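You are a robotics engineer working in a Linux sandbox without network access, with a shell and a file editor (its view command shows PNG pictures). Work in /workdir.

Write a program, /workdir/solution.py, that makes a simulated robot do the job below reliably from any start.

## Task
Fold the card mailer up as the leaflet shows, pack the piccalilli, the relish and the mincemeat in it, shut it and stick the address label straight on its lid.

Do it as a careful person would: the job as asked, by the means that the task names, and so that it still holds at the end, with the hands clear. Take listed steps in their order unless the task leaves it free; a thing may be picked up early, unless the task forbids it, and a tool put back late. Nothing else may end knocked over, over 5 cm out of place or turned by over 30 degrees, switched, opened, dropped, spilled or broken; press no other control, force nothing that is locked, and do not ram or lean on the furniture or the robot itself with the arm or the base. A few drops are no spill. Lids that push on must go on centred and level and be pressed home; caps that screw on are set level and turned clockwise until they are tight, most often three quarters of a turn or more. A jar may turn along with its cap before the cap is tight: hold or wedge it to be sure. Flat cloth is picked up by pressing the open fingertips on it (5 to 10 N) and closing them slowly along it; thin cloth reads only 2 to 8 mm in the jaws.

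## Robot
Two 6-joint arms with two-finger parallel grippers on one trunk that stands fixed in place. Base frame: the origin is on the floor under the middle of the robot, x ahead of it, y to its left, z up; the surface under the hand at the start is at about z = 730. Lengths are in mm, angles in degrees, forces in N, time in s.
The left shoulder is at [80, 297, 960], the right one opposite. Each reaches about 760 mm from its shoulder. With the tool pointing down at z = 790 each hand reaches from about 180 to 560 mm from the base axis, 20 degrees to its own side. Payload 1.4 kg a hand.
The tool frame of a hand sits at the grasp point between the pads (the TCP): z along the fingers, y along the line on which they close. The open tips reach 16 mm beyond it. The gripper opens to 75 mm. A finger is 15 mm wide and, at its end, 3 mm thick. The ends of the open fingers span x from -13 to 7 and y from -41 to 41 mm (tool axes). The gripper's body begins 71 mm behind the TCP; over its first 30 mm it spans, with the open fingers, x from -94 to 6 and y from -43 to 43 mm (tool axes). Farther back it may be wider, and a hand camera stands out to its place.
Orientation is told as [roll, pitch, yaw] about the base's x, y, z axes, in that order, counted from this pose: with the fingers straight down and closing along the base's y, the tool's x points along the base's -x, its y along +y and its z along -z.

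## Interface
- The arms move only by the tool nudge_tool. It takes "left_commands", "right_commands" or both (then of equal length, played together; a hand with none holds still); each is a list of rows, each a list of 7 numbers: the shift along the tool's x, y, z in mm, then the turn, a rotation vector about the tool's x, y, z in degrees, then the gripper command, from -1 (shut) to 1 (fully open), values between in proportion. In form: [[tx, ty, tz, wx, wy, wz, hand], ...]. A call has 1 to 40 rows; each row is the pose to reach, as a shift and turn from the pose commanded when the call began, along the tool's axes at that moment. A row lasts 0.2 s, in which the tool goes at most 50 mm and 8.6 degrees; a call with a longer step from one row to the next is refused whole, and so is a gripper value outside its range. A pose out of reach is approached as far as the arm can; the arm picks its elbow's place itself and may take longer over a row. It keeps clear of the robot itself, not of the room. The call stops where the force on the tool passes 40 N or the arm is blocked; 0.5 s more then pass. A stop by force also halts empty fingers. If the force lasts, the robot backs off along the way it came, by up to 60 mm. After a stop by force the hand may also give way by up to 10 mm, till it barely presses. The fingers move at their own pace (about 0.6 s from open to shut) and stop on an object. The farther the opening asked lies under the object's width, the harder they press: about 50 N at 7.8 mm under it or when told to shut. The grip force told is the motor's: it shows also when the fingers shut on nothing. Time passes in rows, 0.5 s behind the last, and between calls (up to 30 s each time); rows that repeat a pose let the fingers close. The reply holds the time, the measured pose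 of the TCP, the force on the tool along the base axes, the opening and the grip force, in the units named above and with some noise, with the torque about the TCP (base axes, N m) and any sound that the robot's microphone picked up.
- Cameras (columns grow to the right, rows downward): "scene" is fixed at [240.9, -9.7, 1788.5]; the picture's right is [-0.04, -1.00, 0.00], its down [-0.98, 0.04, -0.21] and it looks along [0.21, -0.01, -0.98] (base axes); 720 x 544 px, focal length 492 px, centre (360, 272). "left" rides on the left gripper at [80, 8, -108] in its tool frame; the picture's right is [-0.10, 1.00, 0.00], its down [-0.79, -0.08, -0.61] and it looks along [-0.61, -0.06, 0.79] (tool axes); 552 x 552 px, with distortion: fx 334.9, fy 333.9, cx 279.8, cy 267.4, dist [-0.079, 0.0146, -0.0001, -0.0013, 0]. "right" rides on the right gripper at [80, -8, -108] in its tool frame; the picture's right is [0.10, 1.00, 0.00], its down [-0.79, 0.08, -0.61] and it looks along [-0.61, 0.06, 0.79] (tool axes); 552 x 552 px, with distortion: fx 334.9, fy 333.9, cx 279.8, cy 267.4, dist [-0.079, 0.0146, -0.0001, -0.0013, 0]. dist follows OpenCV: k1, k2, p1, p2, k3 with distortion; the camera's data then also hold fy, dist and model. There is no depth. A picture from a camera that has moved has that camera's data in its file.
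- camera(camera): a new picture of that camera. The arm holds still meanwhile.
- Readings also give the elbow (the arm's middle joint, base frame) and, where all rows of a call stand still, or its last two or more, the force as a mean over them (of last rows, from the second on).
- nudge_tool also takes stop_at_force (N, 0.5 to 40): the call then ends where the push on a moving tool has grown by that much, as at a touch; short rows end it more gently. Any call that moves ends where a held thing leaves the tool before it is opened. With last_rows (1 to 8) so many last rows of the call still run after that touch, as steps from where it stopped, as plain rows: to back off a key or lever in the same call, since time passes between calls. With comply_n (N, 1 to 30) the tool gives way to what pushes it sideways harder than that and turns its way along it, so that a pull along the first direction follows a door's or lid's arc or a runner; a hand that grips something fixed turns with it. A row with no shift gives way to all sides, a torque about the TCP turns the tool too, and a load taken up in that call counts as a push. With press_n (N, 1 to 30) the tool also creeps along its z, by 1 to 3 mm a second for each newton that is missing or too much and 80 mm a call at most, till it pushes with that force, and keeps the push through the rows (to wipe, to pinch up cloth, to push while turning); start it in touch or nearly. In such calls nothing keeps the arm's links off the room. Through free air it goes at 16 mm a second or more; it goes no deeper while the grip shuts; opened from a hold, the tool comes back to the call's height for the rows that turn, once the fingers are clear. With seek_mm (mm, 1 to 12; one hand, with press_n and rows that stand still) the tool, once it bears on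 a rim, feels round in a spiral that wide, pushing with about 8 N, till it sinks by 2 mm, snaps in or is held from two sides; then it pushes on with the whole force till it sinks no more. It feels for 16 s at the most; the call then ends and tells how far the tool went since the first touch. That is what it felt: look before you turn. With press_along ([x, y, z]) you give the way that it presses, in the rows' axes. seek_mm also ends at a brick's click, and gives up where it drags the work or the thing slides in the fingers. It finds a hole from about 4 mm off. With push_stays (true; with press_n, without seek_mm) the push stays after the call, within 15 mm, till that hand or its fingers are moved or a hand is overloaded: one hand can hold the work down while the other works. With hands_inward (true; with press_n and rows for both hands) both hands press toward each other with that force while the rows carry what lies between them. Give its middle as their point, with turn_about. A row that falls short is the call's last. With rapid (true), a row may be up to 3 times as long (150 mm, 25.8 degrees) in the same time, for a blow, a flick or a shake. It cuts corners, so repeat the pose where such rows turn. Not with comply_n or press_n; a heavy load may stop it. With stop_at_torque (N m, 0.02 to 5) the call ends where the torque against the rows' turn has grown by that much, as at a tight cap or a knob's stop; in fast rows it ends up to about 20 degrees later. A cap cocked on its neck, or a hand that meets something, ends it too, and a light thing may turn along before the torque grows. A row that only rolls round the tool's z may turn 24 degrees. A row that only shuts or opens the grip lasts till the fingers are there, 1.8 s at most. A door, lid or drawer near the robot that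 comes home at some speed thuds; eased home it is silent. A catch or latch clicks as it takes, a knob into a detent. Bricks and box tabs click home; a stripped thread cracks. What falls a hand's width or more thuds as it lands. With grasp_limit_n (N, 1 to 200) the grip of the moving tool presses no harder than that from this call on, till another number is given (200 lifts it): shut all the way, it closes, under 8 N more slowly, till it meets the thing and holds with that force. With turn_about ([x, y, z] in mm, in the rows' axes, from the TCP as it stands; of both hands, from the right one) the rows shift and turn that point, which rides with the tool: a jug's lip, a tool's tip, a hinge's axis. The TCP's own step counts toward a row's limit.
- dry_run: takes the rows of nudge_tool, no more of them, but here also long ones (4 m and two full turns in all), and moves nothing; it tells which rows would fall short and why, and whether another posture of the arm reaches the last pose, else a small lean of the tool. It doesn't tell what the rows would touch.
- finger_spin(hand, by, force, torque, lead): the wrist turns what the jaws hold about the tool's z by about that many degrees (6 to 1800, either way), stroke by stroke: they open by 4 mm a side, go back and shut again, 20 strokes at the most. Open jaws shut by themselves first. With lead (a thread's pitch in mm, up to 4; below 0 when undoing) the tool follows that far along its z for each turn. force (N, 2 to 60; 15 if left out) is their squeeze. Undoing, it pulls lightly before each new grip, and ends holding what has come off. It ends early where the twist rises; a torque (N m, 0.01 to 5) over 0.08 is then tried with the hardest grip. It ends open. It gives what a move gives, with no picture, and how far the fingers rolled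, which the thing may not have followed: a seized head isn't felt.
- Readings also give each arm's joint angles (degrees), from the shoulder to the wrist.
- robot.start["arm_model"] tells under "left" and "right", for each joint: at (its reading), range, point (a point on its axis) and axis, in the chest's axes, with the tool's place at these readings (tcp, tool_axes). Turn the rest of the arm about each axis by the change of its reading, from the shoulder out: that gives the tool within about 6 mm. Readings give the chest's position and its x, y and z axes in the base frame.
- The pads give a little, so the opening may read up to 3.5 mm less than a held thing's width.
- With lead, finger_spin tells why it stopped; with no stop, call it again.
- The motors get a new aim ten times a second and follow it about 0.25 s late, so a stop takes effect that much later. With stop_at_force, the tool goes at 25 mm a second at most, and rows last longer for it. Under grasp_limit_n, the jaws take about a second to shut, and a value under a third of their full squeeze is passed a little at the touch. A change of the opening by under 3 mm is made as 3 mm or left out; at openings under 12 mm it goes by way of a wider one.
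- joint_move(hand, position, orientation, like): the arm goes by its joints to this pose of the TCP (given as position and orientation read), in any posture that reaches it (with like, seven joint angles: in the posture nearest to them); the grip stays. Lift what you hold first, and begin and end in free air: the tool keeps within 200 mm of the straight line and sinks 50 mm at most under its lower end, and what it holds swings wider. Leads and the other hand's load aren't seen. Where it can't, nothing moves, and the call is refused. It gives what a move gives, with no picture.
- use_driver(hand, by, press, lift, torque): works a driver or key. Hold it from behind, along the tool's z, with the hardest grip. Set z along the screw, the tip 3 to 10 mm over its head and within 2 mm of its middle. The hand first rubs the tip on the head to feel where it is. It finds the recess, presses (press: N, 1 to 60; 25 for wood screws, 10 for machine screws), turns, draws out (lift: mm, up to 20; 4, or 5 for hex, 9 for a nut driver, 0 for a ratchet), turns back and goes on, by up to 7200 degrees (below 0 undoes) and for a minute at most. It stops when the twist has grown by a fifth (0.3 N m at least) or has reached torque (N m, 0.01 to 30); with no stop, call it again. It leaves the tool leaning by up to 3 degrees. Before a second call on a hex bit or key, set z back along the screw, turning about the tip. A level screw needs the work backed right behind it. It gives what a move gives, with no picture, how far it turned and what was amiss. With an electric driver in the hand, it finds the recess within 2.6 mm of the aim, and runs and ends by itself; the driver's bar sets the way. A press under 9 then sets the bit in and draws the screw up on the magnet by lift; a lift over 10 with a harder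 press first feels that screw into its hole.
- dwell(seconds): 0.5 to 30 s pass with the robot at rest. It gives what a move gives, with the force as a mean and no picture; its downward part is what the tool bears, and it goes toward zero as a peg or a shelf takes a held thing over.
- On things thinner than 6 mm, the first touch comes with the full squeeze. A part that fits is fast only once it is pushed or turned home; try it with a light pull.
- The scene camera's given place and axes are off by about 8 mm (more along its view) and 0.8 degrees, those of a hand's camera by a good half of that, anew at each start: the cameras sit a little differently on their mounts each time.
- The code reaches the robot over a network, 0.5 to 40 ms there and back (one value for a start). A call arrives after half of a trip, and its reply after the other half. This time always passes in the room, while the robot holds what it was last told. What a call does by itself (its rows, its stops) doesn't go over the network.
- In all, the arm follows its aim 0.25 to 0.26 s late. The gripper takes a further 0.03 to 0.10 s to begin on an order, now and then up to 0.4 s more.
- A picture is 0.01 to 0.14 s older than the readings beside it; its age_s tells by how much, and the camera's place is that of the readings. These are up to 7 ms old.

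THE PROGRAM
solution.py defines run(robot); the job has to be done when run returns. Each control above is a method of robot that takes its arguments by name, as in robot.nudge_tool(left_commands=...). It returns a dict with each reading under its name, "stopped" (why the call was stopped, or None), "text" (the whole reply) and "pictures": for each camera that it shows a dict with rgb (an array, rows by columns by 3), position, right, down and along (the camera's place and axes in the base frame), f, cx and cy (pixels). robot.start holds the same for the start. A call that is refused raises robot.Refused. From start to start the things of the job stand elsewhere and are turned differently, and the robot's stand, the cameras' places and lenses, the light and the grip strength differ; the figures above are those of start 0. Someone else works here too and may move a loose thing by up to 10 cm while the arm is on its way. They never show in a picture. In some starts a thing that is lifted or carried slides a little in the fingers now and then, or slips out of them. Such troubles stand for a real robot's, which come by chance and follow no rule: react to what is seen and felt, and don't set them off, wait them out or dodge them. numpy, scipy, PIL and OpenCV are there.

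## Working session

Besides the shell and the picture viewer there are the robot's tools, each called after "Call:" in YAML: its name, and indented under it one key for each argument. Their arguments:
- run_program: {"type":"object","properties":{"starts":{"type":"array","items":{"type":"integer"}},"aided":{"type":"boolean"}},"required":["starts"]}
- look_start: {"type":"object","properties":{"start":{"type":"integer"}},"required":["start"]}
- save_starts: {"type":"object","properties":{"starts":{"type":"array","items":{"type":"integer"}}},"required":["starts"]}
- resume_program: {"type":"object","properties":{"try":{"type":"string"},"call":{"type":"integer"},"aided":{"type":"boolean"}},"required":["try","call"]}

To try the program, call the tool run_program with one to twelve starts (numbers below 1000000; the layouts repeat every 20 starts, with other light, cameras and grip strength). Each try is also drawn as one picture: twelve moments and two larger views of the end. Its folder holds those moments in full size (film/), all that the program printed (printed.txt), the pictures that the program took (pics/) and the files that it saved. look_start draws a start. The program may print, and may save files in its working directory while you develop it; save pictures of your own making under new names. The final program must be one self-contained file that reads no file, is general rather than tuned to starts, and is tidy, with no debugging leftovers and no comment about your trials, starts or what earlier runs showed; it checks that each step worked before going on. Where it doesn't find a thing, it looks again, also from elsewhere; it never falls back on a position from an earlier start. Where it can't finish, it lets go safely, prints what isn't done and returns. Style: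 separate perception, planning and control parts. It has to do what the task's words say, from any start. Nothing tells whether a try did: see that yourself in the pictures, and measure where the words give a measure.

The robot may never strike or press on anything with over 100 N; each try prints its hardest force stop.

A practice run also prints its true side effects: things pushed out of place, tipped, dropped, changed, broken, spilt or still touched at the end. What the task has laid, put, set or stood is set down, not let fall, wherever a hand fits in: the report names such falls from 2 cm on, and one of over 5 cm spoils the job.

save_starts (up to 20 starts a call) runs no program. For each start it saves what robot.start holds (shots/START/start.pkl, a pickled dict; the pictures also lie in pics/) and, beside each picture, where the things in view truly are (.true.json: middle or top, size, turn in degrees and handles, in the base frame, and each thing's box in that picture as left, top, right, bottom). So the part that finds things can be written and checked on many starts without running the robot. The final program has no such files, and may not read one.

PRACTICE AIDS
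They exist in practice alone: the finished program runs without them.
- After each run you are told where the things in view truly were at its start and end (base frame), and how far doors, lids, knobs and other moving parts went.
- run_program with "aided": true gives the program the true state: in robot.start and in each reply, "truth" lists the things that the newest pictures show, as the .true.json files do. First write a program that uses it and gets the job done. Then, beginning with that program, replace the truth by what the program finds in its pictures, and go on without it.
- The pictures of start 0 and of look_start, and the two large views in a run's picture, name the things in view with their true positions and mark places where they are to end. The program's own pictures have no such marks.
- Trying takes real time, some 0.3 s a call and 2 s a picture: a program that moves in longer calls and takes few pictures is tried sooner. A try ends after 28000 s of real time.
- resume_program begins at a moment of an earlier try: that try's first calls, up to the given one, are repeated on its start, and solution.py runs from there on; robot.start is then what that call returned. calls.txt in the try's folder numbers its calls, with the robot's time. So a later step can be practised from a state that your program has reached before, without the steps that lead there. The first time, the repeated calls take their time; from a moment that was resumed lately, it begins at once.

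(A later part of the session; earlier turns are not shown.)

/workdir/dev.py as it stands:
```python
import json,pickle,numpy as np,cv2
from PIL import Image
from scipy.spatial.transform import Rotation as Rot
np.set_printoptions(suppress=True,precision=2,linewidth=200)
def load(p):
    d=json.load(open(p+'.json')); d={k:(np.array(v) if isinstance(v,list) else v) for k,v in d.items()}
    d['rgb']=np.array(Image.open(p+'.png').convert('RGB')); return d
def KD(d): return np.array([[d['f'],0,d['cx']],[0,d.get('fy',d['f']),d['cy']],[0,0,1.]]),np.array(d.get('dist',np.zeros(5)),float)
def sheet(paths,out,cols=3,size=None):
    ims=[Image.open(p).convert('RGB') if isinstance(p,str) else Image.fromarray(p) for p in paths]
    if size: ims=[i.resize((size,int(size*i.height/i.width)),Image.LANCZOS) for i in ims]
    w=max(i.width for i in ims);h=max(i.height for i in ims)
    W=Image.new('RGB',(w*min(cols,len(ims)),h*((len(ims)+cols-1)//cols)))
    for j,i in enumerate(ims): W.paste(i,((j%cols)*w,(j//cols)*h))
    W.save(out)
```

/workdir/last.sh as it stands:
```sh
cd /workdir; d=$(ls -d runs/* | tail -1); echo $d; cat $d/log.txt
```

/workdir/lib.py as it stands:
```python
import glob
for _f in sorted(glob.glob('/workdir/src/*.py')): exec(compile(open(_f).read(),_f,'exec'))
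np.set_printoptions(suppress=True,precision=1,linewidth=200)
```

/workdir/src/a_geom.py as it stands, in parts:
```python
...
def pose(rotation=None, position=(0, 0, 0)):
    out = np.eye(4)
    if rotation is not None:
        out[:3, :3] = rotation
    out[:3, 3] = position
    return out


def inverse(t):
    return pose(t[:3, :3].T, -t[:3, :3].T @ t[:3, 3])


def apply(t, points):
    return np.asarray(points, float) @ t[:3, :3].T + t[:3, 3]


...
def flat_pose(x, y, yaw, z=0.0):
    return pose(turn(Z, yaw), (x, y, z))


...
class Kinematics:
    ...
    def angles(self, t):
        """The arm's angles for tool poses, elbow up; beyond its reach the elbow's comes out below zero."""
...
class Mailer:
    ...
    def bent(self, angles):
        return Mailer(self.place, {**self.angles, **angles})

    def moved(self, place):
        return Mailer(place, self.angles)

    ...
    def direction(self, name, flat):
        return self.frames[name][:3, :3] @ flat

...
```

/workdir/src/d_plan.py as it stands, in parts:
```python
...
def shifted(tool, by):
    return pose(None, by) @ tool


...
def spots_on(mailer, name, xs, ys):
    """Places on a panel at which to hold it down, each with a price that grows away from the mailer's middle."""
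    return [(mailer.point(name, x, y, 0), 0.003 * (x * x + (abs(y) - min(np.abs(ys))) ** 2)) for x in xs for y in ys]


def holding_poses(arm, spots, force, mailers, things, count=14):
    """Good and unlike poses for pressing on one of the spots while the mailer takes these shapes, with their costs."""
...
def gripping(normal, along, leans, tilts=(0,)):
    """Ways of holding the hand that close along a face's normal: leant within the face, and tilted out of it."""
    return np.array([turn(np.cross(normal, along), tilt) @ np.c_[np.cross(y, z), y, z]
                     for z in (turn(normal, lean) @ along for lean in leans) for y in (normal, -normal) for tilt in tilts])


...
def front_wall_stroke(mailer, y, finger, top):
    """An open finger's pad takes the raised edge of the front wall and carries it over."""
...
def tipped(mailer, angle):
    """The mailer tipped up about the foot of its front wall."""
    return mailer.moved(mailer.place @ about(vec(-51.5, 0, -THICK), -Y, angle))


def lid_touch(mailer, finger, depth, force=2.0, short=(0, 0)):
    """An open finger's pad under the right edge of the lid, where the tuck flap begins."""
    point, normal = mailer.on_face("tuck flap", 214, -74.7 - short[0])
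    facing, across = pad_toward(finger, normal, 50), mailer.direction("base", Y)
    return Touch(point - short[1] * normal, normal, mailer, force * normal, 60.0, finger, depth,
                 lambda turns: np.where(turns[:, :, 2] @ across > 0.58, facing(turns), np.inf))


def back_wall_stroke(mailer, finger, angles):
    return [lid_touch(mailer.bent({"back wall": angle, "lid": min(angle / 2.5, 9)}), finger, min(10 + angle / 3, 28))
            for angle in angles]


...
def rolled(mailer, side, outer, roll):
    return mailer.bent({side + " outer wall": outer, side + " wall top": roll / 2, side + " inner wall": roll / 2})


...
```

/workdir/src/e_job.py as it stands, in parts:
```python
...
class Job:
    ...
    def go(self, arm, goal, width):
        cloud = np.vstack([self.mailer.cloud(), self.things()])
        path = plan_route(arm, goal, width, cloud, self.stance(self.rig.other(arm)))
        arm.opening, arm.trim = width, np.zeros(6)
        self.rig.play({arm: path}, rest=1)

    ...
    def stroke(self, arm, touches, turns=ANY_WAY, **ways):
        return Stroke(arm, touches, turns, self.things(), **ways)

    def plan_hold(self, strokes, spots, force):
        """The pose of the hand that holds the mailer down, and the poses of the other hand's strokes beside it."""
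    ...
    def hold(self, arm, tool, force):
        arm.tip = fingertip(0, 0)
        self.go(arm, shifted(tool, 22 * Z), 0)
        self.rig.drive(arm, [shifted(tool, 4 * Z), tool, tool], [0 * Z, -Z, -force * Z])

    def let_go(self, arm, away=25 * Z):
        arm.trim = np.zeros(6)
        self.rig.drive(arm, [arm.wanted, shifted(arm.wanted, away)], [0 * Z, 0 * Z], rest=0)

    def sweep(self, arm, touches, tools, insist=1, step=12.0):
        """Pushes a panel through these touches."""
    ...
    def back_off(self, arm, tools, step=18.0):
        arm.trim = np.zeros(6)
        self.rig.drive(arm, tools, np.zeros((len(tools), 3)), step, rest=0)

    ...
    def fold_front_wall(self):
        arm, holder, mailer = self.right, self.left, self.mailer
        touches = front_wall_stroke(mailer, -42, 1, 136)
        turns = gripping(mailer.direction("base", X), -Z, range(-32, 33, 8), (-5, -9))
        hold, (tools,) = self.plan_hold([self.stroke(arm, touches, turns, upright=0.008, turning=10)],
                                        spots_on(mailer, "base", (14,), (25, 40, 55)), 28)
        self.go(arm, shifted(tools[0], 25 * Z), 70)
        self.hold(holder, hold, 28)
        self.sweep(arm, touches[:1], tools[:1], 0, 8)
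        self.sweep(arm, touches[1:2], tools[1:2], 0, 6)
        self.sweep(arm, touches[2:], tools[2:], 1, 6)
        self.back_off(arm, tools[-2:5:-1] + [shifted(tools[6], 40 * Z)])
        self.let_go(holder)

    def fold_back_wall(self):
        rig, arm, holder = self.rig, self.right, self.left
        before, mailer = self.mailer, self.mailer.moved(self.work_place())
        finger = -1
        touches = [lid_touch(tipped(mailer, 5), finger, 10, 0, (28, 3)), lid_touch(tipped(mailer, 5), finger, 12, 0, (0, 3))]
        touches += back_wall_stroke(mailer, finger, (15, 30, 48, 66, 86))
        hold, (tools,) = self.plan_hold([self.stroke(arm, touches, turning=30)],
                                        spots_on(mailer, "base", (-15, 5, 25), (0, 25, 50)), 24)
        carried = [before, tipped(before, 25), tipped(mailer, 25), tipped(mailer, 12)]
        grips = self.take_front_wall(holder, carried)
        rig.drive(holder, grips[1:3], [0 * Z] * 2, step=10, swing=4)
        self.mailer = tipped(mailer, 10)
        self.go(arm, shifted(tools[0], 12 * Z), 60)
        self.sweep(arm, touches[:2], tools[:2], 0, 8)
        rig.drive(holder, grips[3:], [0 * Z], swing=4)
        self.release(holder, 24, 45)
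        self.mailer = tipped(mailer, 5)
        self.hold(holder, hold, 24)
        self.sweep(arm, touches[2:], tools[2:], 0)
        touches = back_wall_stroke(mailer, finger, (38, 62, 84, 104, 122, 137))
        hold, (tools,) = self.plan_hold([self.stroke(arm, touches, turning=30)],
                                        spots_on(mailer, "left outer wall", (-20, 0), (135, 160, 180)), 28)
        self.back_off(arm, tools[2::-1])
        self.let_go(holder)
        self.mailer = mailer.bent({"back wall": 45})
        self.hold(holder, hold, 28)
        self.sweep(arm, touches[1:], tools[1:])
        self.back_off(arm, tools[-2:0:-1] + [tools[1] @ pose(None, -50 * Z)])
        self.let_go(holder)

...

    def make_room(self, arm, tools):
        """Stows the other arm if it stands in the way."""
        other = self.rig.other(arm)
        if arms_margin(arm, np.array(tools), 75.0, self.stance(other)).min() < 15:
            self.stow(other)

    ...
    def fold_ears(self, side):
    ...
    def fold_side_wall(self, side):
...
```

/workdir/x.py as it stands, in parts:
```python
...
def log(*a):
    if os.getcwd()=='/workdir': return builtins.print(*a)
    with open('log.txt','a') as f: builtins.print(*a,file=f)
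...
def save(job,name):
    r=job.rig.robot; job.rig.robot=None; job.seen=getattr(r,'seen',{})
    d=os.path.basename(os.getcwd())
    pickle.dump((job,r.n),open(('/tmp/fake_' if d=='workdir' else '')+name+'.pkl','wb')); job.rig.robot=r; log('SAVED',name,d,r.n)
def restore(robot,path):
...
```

Call:
resume_program:
  try: "032_start2"
  call: 75
  aided: true

```text
start 2: the program ran to its end; ended at 287 s after 33 calls; force stops 0; side effects: none; picture: runs/034_start2/film.png
truly, at the start (base frame, mm): card mailer middle [347.0, -30.0, 740.0], turned -90.0 degrees; piccalilli middle [340.0, 287.0, 758.0], turned 177.0 degrees; card mailer inside top [351.0, -30.0, 742.0], turned -90.0 degrees; relish middle [282.0, 208.0, 758.0], turned -91.0 degrees; mincemeat middle [600.0, 274.0, 758.0], turned -96.0 degrees; address label middle [461.0, -365.0, 814.0], turned -90.0 degrees; card mailer left inner wall middle [348.0, 147.0, 740.0], turned to -0.0 degrees (shut 90.0, open 0.0); card mailer right outer wall middle [346.0, -147.0, 740.0], turned to 0.0 degrees (shut 90.0, open 0.0); card mailer right front ear middle [270.0, -139.0, 740.0], turned to -0.0 degrees (shut 90.0, open 0.0); card mailer front wall middle [269.0, -29.0, 740.0], turned to 0.0 degrees (shut 90.0, open 0.0); card mailer right wall top middle [346.0, -177.0, 740.0], turned to -0.0 degrees (shut 90.0, open 0.0); card mailer left wall top middle [348.0, 118.0, 740.0], turned to -0.0 degrees (shut 90.0, open 0.0); card mailer right inner wall middle [346.0, -206.0, 740.0], turned to -0.0 degrees (shut 90.0, open 0.0); card mailer right back ear middle [423.0, -140.0, 740.0], turned to 0.0 degrees (shut 90.0, open 0.0); card mailer left outer wall middle [347.0, 88.0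, 740.0], turned to 0.0 degrees (shut 90.0, open 0.0); card mailer back wall middle [425.0, -30.0, 740.0], turned to -0.0 degrees (shut 90.0, open 0.0)
truly, at the end (base frame, mm): card mailer middle [353.0, -31.0, 741.0], turned -90.0 degrees; piccalilli middle [340.0, 287.0, 758.0], turned 177.0 degrees; card mailer inside top [357.0, -31.0, 742.0], turned -90.0 degrees; relish middle [282.0, 208.0, 758.0], turned -91.0 degrees; mincemeat middle [600.0, 274.0, 758.0], turned -96.0 degrees; address label middle [461.0, -365.0, 814.0], turned -90.0 degrees; card mailer left wall top middle [353.0, 116.0, 741.0], turned to 0.6 degrees (shut 90.0, open 0.0); card mailer left outer wall middle [353.0, 86.0, 741.0], turned to -0.0 degrees (shut 90.0, open 0.0); card mailer left inner wall middle [354.0, 145.0, 741.0], turned to -0.0 degrees (shut 90.0, open 0.0); card mailer left front ear middle [290.0, 79.0, 763.0], turned to -2.6 degrees (shut 90.0, open 0.0); card mailer left back ear middle [430.0, 78.0, 741.0], turned to 0.1 degrees (shut 90.0, open 0.0); card mailer front wall middle [290.0, -31.0, 764.0], turned to 64.7 degrees (shut 90.0, open 0.0); parcel project board middle [414.0, -30.0, 734.0], turned -90.0 degrees; card mailer left lid wing middle [508.0, 66.0, 741.0], turned to 0.0 degrees (shut 90.0, open 0.0); card mailer back wall middle [431.0, -32.0, 741.0], turned to 0.0 degrees (shut 90.0, open 0.0); card mailer right back ear middle [429.0, -141.0, 741.0], turned to 0.1 degrees (shut 90.0, open 0.0)
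truly, parts that move: card mailer left inner wall turns from 90 (shut) to 0 (open) degrees: -0 at the start, -0 to -0 on the way, -0 at the end; card mailer right outer wall turns from 90 (shut) to 0 (open) degrees: 0 at the start, 0 to 0.2 on the way, 0.2 at the end; card mailer right front ear turns from 90 (shut) to 0 (open) degrees: -0 at the start, -15.4 to 0.1 on the way, -2.6 at the end; card mailer front wall turns from 90 (shut) to 0 (open) degrees: 0 at the start, 0 to 142.2 on the way, 64.7 at the end; card mailer right wall top turns from 90 (shut) to 0 (open) degrees: -0 at the start, -0 to -0 on the way, -0 at the end; card mailer left wall top turns from 90 (shut) to 0 (open) degrees: -0 at the start, -0 to 0.6 on the way, 0.6 at the end; card mailer right inner wall turns from 90 (shut) to 0 (open) degrees: -0 at the start, -0 to -0 on the way, -0 at the end; card mailer right back ear turns from 90 (shut) to 0 (open) degrees: 0 at the start, 0 to 0.1 on the way, 0.1 at the end
```

```bash
sh /workdir/last.sh
```

```text
runs/034_start2
   hold l 16 -0/30/-120
   push r 0 90/9/58 89/5/-1 90/9/58
sweep t=200 r [-121.  -46.    7.] miss [-3. -4. -1.] felt [ 0.  0. -2.] w70 M[346, -30, 740] y-90 t0 fw=12
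sweep t=202 r [-108.  -43.    9.] miss [-3. -1.  1.] felt [ 4. -0. -1.] w70 M[346, -30, 740] y-90 t0 fw=13
sweep t=207 r [-20. -38.  29.] miss [8. 4. 3.] felt [ 4. -1. -8.] w70 M[346, -30, 740] y-90 t0 fw=142 lfe=-15 rfe=-15
observe -0.6 M[346, -30, 740] y-90 t0 fw=76 lfe=-3 rfe=-3
SAVED a 034_start2 85
   hold l 39 -120/20/-60
   push r 0 -20/58/60 0/58/60 20/58/60 40/45/80 60/45/80 80/45/80
   grip l 58 -91/14/-1 -91/39/-1 -91/26/-1
sweep t=239 r [214. -75. -26.] miss [1. 0. 5.] felt [ 1.  1. -1.] w60 M[346, -32, 740] y-91 t0 fw=53 lfe=-3 rfe=-3
sweep t=253 r [ 47. -77. 143.] miss [-16.  -2. -10.] felt [0. 0. 0.] w60 M[353, -31, 740] y-90 t0 fw=65 lfe=-3 rfe=-3
   hold l 37 60/20/-90
   push r 0 20/45/80 40/45/80 60/45/80 80/45/80 100/45/80 120/45/100
sweep t=279 r [-80. -78.  96.] miss [-4. -3. -3.] felt [ 0.  1. -1.] w60 M[353, -31, 740] y-90 t0 fw=65 lfe=-3 rfe=-3
observe -0.6 M[353, -31, 741] y-90 t0 fw=65 lfe=-3
SAVED b 034_start2 108
```

```bash
cd /workdir && cat > t.py <<'E'
from x import *
job=restore(None,'032_start2/p'); arm,holder=job.right,job.left; M0=job.mailer
for x,y in((347,-30),(290,-125),(285,-53),(445,-100),(391,-155),(401,23)):
  M=M0.moved(flat_pose(x,y,0,CARD_Z)); job.home=M.place; job.rig.robot.seen={}; print(x,y)
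  for bw in (45,75):
    mailer=M.bent({'back wall':bw,'lid':3}); touches = front_wall_stroke(mailer, -42, 1, 134)
    turns = gripping(mailer.direction("base", X), -Z, range(-32, 33, 8), (-5, -9))
    try: hold,_=job.plan_hold([job.stroke(arm, touches, turns, upright=0.008, turning=10)],spots_on(mailer, "base", (0,12), (25, 40, 55)), 28); print('     front with back',bw,apply(inverse(M.place)@hold,16*Z).round())
    except Trouble as e: print('     front',bw,e)
  for top in (86,118):
    touches=back_wall_stroke(M,-1,np.linspace(8,top,7))
    try: hold,_=job.plan_hold([job.stroke(arm, touches, turning=30)],spots_on(M, "base", (-22,-10), (0,25,50)), 26); print('     back to',top,apply(inverse(M.place)@hold,16*Z).round())
    except Trouble as e: print('     back',top,e)
E
python t.py | grep -v push
```

```text
347 -30
   hold l 15 0/20/-90
     front with back 45 [-0. 55.  1.]
   hold l 40 -120/30/-90
     front with back 75 [12. 55.  4.]
   hold l 35 -120/20/-60
     back to 86 [-10.  50.   2.]
     back 118 there is no room for both hands at the mailer
290 -125
     front 45 the right hand has no room at [ 174. -167.  750.]
     front 75 the right hand has no room at [ 174. -167.  750.]
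   hold l 40 -90/20/0
     back to 86 [-10.  25.   1.]
     back 118 there is no room for both hands at the mailer
285 -53
     front 45 the right hand has no room at [169. -95. 750.]
     front 75 the right hand has no room at [169. -95. 750.]
   hold l 40 -90/20/-60
     back to 86 [-10.  25.   3.]
     back 118 there is no room for both hands at the mailer
445 -100
   hold l 14 0/20/-90
     front with back 45 [-0. 55.  1.]
   hold l 37 -120/40/-90
     front with back 75 [12. 55.  5.]
   hold l 35 60/20/0
     back to 86 [-22.  25.   2.]
   hold l 53 -120/40/-30
     back to 118 [-22.  50.   2.]
391 -155
   hold l 16 0/20/-90
     front with back 45 [-0. 55.  1.]
   hold l 38 -120/40/-90
     front with back 75 [12. 55.  5.]
   hold l 29 -150/20/0
     back to 86 [-22.   0.   3.]
   hold l 63 -120/40/-30
     back to 118 [-10.  50.   2.]
401 23
   hold l 15 0/20/-90
     front with back 45 [-0. 55.  1.]
   hold l 41 90/30/-90
     front with back 75 [12. 55.  4.]
   hold l 33 -120/20/-60
     back to 86 [-22.  25.   2.]
   hold l 63 -120/40/-30
     back to 118 [-22.  25.   2.]
```

```bash
cd /workdir && python - <<'E'
s=open('src/e_job.py').read()
a=s.index('    def fold_back_wall('); b=s.index('    def make_room(')
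s=s[:a]+'''    def raise_lid(self):
        """One hand presses the raised front edge down, which tips the lid up; the other goes under the lid."""
        rig, arm, holder, mailer = self.rig, self.right, self.left, self.mailer
        low, high = (tipped(mailer, angle).bent({"front wall": angle}) for angle in (5, mailer.angles["front wall"]))
        touches = [lid_touch(low, -1, 10, 0, (28, 3)), lid_touch(low, -1, 12, 0, (0, 3))]
        touches += back_wall_stroke(mailer, -1, (15, 30, 48, 66, 88))
        hold, (tools,) = self.plan_hold([self.stroke(arm, touches, turning=30)],
                                        spots_on(mailer, "base", (-15, 5, 25), (0, 25, 50)), 24)
        press, _ = holding_poses(holder, spots_on(high, "front wall", (-90,), (30,)), 8, [high], self.things(), 1)[0]
        self.go(arm, shifted(tools[0], 12 * Z), 60)
        self.hold(holder, press, 8)
        self.sweep(arm, touches[:2], tools[:2], 0, 8)
        self.let_go(holder)
        self.mailer = tipped(mailer, 5)
        self.hold(holder, hold, 24)
        self.sweep(arm, touches[2:], tools[2:], 0)
        self.back_off(arm, tools[-2:2:-1] + [tools[3] @ pose(None, -50 * Z)])
        self.let_go(holder)
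        self.mailer = mailer

    def fold_back_wall(self):
        arm, holder, mailer = self.right, self.left, self.mailer
        touches = back_wall_stroke(mailer, -1, np.linspace(mailer.angles["back wall"] - 14, 134, 7))
        hold, (tools,) = self.plan_hold([self.stroke(arm, touches, turning=30)],
                                        spots_on(mailer, "left outer wall", (-20, 0), (135, 160, 180)), 28)
        self.go(arm, tools[0] @ pose(None, -50 * Z), 60)
        self.hold(holder, hold, 28)
        self.sweep(arm, touches[:4], tools[:4], 0)
        self.sweep(arm, touches[4:], tools[4:], 0)
        self.back_off(arm, tools[-2:1:-1] + [tools[2] @ pose(None, -55 * Z)])
        self.let_go(holder)

'''+s[b:]
s=s.replace("front_wall_stroke(mailer, -42, 1, 136)","front_wall_stroke(mailer, -42, 1, 131)").replace('spots_on(mailer, "base", (14,), (25, 40, 55))','spots_on(mailer, "base", (2, 12), (25, 40, 55))')
open('src/e_job.py','w').write(s)
E
cat > solution.py <<'E'
import sys; sys.path.insert(0,'/workdir')
from x import *
def run(robot):
    job=restore(robot,'032_start2/p'); rig=job.rig
    job.raise_lid(); job.observe({'back wall':44}); save(job,'l')
    if job.mailer.angles['back wall']<30: return
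    job.fold_front_wall(); job.observe({'front wall':75}); save(job,'a')
    if job.mailer.angles['front wall']<65: return
    job.fold_back_wall(); job.observe({'back wall':76,'lid':3}); save(job,'b')
    if job.mailer.angles['back wall']<60: return
    for side in ('right','left'): job.fold_ears(side); job.observe()
    save(job,'c')
    if min(v for k,v in job.mailer.angles.items() if 'ear' in k)<60: return
    for side in ('right','left'): job.fold_side_wall(side); job.mailer=rolled(job.mailer,side,90,180); job.observe(); save(job,side)
    log('time',rig.reply['time'])
if __name__=='__main__': run(None)
E
python solution.py | grep -v "^   push"
```

```text
   hold l 39 -120/20/-60
SAVED l workdir 85
   hold l 14 0/20/-90
   ARMS right -68 86
   ARMS left -64 87
SAVED a workdir 94
   hold l 38 60/10/-60
SAVED b workdir 101
   hold l 27 -120/20/-90
   hold r 27 120/20/60
SAVED c workdir 122
   hold l 27 -0/20/-60
SAVED right workdir 137
   hold r 33 0/20/60
SAVED left workdir 152
time 235.1
```

Call:
resume_program:
  try: "032_start2"
  call: 75
  aided: true

```text
start 2: the program ran to its end; ended at 360 s after 56 calls; force stops 0; side effects: none; picture: runs/035_start2/film.png
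truly, at the start (base frame, mm): card mailer middle [347.0, -30.0, 740.0], turned -90.0 degrees; piccalilli middle [340.0, 287.0, 758.0], turned 177.0 degrees; card mailer inside top [351.0, -30.0, 742.0], turned -90.0 degrees; relish middle [282.0, 208.0, 758.0], turned -91.0 degrees; mincemeat middle [600.0, 274.0, 758.0], turned -96.0 degrees; address label middle [461.0, -365.0, 814.0], turned -90.0 degrees; card mailer left inner wall middle [348.0, 147.0, 740.0], turned to -0.0 degrees (shut 90.0, open 0.0); card mailer right outer wall middle [346.0, -147.0, 740.0], turned to 0.0 degrees (shut 90.0, open 0.0); card mailer right front ear middle [270.0, -139.0, 740.0], turned to -0.0 degrees (shut 90.0, open 0.0); card mailer front wall middle [269.0, -29.0, 740.0], turned to 0.0 degrees (shut 90.0, open 0.0); card mailer right wall top middle [346.0, -177.0, 740.0], turned to -0.0 degrees (shut 90.0, open 0.0); card mailer left wall top middle [348.0, 118.0, 740.0], turned to -0.0 degrees (shut 90.0, open 0.0); card mailer right inner wall middle [346.0, -206.0, 740.0], turned to -0.0 degrees (shut 90.0, open 0.0); card mailer right back ear middle [423.0, -140.0, 740.0], turned to 0.0 degrees (shut 90.0, open 0.0); card mailer left outer wall middle [347.0, 88.0, 740.0], turned to 0.0 degrees (shut 90.0, open 0.0); card mailer back wall middle [425.0, -30.0, 740.0], turned to -0.0 degrees (shut 90.0, open 0.0)
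truly, at the end (base frame, mm): card mailer middle [347.0, -29.0, 740.0], turned -90.0 degrees; piccalilli middle [340.0, 287.0, 758.0], turned 177.0 degrees; card mailer inside top [351.0, -29.0, 742.0], turned -90.0 degrees; relish middle [282.0, 208.0, 758.0], turned -91.0 degrees; mincemeat middle [600.0, 274.0, 758.0], turned -96.0 degrees; address label middle [461.0, -365.0, 814.0], turned -90.0 degrees; card mailer left back ear middle [416.0, 80.0, 759.0], turned to -1.4 degrees (shut 90.0, open 0.0); card mailer left wall top middle [348.0, 118.0, 741.0], turned to -0.4 degrees (shut 90.0, open 0.0); card mailer front wall middle [281.0, -29.0, 763.0], turned to 57.1 degrees (shut 90.0, open 0.0); card mailer left inner wall middle [348.0, 147.0, 741.0], turned to 0.4 degrees (shut 90.0, open 0.0); card mailer back wall middle [416.0, -29.0, 761.0], turned to 49.4 degrees (shut 90.0, open 0.0); card mailer left outer wall middle [348.0, 89.0, 741.0], turned to 0.1 degrees (shut 90.0, open 0.0); parcel project board middle [414.0, -30.0, 734.0], turned -90.0 degrees; card mailer right outer wall middle [346.0, -146.0, 741.0], turned to 0.1 degrees (shut 90.0, open 0.0); card mailer right back ear middle [410.0, -138.0, 763.0], turned to 14.4 degrees (shut 90.0, open 0.0); card mailer right front ear middle [281.0, -138.0, 761.0], turned to -1.4 degrees (shut 90.0, open 0.0)
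truly, parts that move: card mailer left inner wall turns from 90 (shut) to 0 (open) degrees: -0 at the start, -0 to 0.5 on the way, 0.4 at the end; card mailer right outer wall turns from 90 (shut) to 0 (open) degrees: 0 at the start, 0 to 0.1 on the way, 0.1 at the end; card mailer right front ear turns from 90 (shut) to 0 (open) degrees: -0 at the start, -5.7 to 0.1 on the way, -1.4 at the end; card mailer front wall turns from 90 (shut) to 0 (open) degrees: 0 at the start, 0 to 137.6 on the way, 57.1 at the end; card mailer right wall top turns from 90 (shut) to 0 (open) degrees: -0 at the start, -0 to -0 on the way, -0 at the end; card mailer left wall top turns from 90 (shut) to 0 (open) degrees: -0 at the start, -0.4 to -0 on the way, -0.4 at the end; card mailer right inner wall turns from 90 (shut) to 0 (open) degrees: -0 at the start, -0 to -0 on the way, -0 at the end; card mailer right back ear turns from 90 (shut) to 0 (open) degrees: 0 at the start, -1.2 to 16.9 on the way, 14.4 at the end
```

```bash
sh /workdir/last.sh
```

```text
runs/035_start2
   hold l 39 -120/20/-60
   push r 0 -20/58/60 0/58/60 20/58/60 40/45/80 60/45/80 80/45/80
sweep t=204 r [214. -75.  20.] miss [ 1. -0.  5.] felt [ 1.  1. -1.] w60 M[346, -30, 748] y-90 t8 fw=8
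sweep t=217 r [ 77. -93. 162.] miss [ 18. -18.  12.] felt [-1.  7. -7.] w60 M[348, -29, 740] y-89 t0 bw=77 fw=10 lid=12
observe 0.6 M[348, -29, 740] y-89 t0 bw=33 fw=10
SAVED l 035_start2 87
   hold l 14 0/20/-90
   push r 0 91/9/59 91/17/74 91/12/43 91/17/74
   call 88 nudge_tool right hand out of reach, approached as far as the arm can: row 8 (row 8: the arm would meet the other arm; short by 13.0 mm and 5.0 degrees)
sweep t=239 r [-125.  -54.    5.] miss [ -7. -12.  -1.] felt [-0.  1. -2.] w70 M[348, -29, 740] y-89 t0 bw=33 fw=10
sweep t=240 r [-110.  -56.    6.] miss [ -4. -14.   0.] felt [ 3.  2. -2.] w70 M[348, -29, 740] y-89 t0 bw=33 fw=10
sweep t=246 r [-27. -52.  29.] miss [  4. -10.   1.] felt [ 3.  3. -6.] w70 M[348, -29, 740] y-89 t0 bw=33 fw=138 lfe=-6 rfe=-6
observe 0.6 M[348, -29, 740] y-89 t0 bw=33 fw=73
SAVED a 035_start2 97
   hold l 36 30/10/-90
   push r 0 0/58/60 20/45/80 40/45/80 60/45/80 80/45/80 100/45/80 120/45/100
sweep t=267 r [ 67. -76. 159.] miss [-11.  -2.   0.] felt [-1.  1. -0.] w60 M[348, -29, 741] y-89 t0 bw=80 lid=8
sweep t=271 r [-71. -84. 108.] miss [-1. -9.  2.] felt [ 1.  7. -9.] w60 M[348, -29, 741] y-89 t0 fw=73 lbe=-2 lid=14
observe 0.6 M[348, -29, 741] y-90 t0 bw=68
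SAVED b 035_start2 105
   hold l 21 30/10/-30
   push r 0 -80/45/160 -80/30/140 -80/30/80 -80/15/100 -60/15/120 -60/30/100
   push r 0 -40/30/120 -40/30/140 -60/30/120 -60/30/80 -60/30/60 -60/45/60
sweep t=303 r [-41. -63.  25.] miss [-5. -1.  3.] felt [ 1.  5. -2.] w0 M[347, -29, 740] y-90 t0 bw=68 fw=57 rfe=-2
sweep t=317 r [ 37. -66.  20.] miss [-3. -5. -2.] felt [ 4. 10. -5.] w0 M[347, -29, 740] y-90 t0 bw=64 fw=57 rbe=14 rfe=-2
observe 0.0 M[347, -29, 740] y-90 t0 bw=60 fw=57 rbe=14 rfe=-2
   hold r 20 0/20/60
   push l 0 60/15/-160 40/15/180 40/15/140 40/15/-140
   push l 0 -80/30/-20 -60/30/-20 -60/30/-40 -80/45/-80 -80/30/-80
sweep t=342 l [-51.  60.  24.] miss [-9. -2. -1.] felt [1. 1. 0.] w0 M[346, -29, 740] y-90 t0 bw=60 fw=57 rbe=14 rfe=-2
sweep t=356 l [47. 59. 27.] miss [ 4. -2.  3.] felt [-0. -0. -1.] w0 M[347, -29, 740] y-90 t0 bw=49 fw=57 rbe=14
observe 0.0 M[347, -29, 740] y-90 t0 bw=49 fw=57 rbe=14
SAVED c 035_start2 131
```

```bash
cd /workdir; ls runs/035_start2/film; sed -n '30,48p' runs/035_start2/calls.txt | cut -c1-100; python -c "
from dev import *; import glob
f=sorted(glob.glob('runs/035_start2/film/*')); sheet([np.array(Image.open(p).convert('RGB').crop((110,80,390,380)).resize((420,450),Image.LANCZOS)) for p in f[4:12]],'v/s.png',4)"
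```

```text
00_185s.png
01_199s.png
02_212s.png
03_223s.png
04_239s.png
05_252s.png
06_267s.png
07_295s.png
08_316s.png
09_341s.png
10_360s.png
11_360s.png
30 71.8 s nudge_tool
31 71.9 s camera
32 78.6 s nudge_tool
33 84.6 s nudge_tool
34 84.6 s camera
35 90.5 s nudge_tool
36 90.5 s camera
37 93.4 s nudge_tool
38 93.4 s camera
39 99.2 s nudge_tool
40 99.3 s camera
41 104.2 s nudge_tool
42 104.2 s camera
43 107.8 s nudge_tool
44 107.9 s camera
45 116.6 s nudge_tool
46 117.3 s nudge_tool
47 117.3 s camera
48 120.4 s nudge_tool
```

View /workdir/v/s.png

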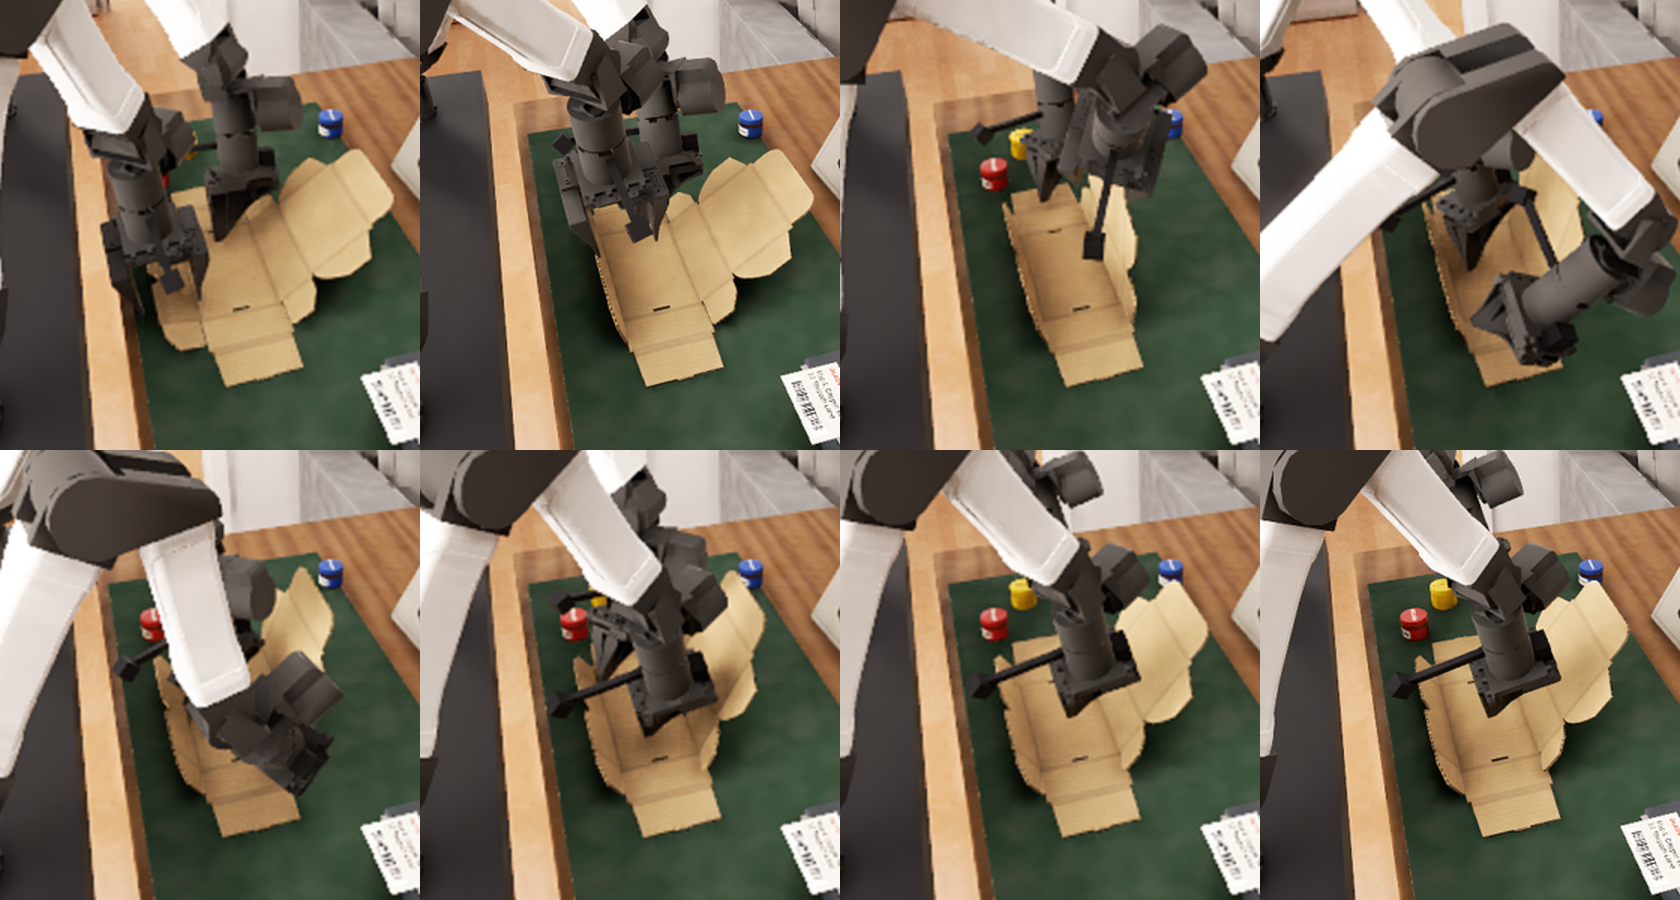

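```bash
cd /workdir && ls && wc -l src/*.py x.py lib.py dev.py solution.py && cat last.sh && cat solution.py
```

```text
__pycache__
dev.py
last.sh
lib.py
pics
runs
shots
solution.py
src
start0
t.py
t2.py
tab.py
tab2.py
v
x.py
  284 src/a_geom.py
  250 src/b_see.py
  214 src/c_ctl.py
  406 src/d_plan.py
  213 src/e_job.py
   94 x.py
    3 lib.py
   15 dev.py
   16 solution.py
 1495 total
cd /workdir; d=$(ls -d runs/* | tail -1); echo $d; cat $d/log.txt
import sys; sys.path.insert(0,'/workdir')
from x import *
def run(robot):
    job=restore(robot,'032_start2/p'); rig=job.rig
    job.raise_lid(); job.observe({'back wall':44}); save(job,'l')
    if job.mailer.angles['back wall']<30: return
    job.fold_front_wall(); job.observe({'front wall':75}); save(job,'a')
    if job.mailer.angles['front wall']<65: return
    job.fold_back_wall(); job.observe({'back wall':76,'lid':3}); save(job,'b')
    if job.mailer.angles['back wall']<60: return
    for side in ('right','left'): job.fold_ears(side); job.observe()
    save(job,'c')
    if min(v for k,v in job.mailer.angles.items() if 'ear' in k)<60: return
    for side in ('right','left'): job.fold_side_wall(side); job.mailer=rolled(job.mailer,side,90,180); job.observe(); save(job,side)
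    log('time',rig.reply['time'])
if __name__=='__main__': run(None)
```

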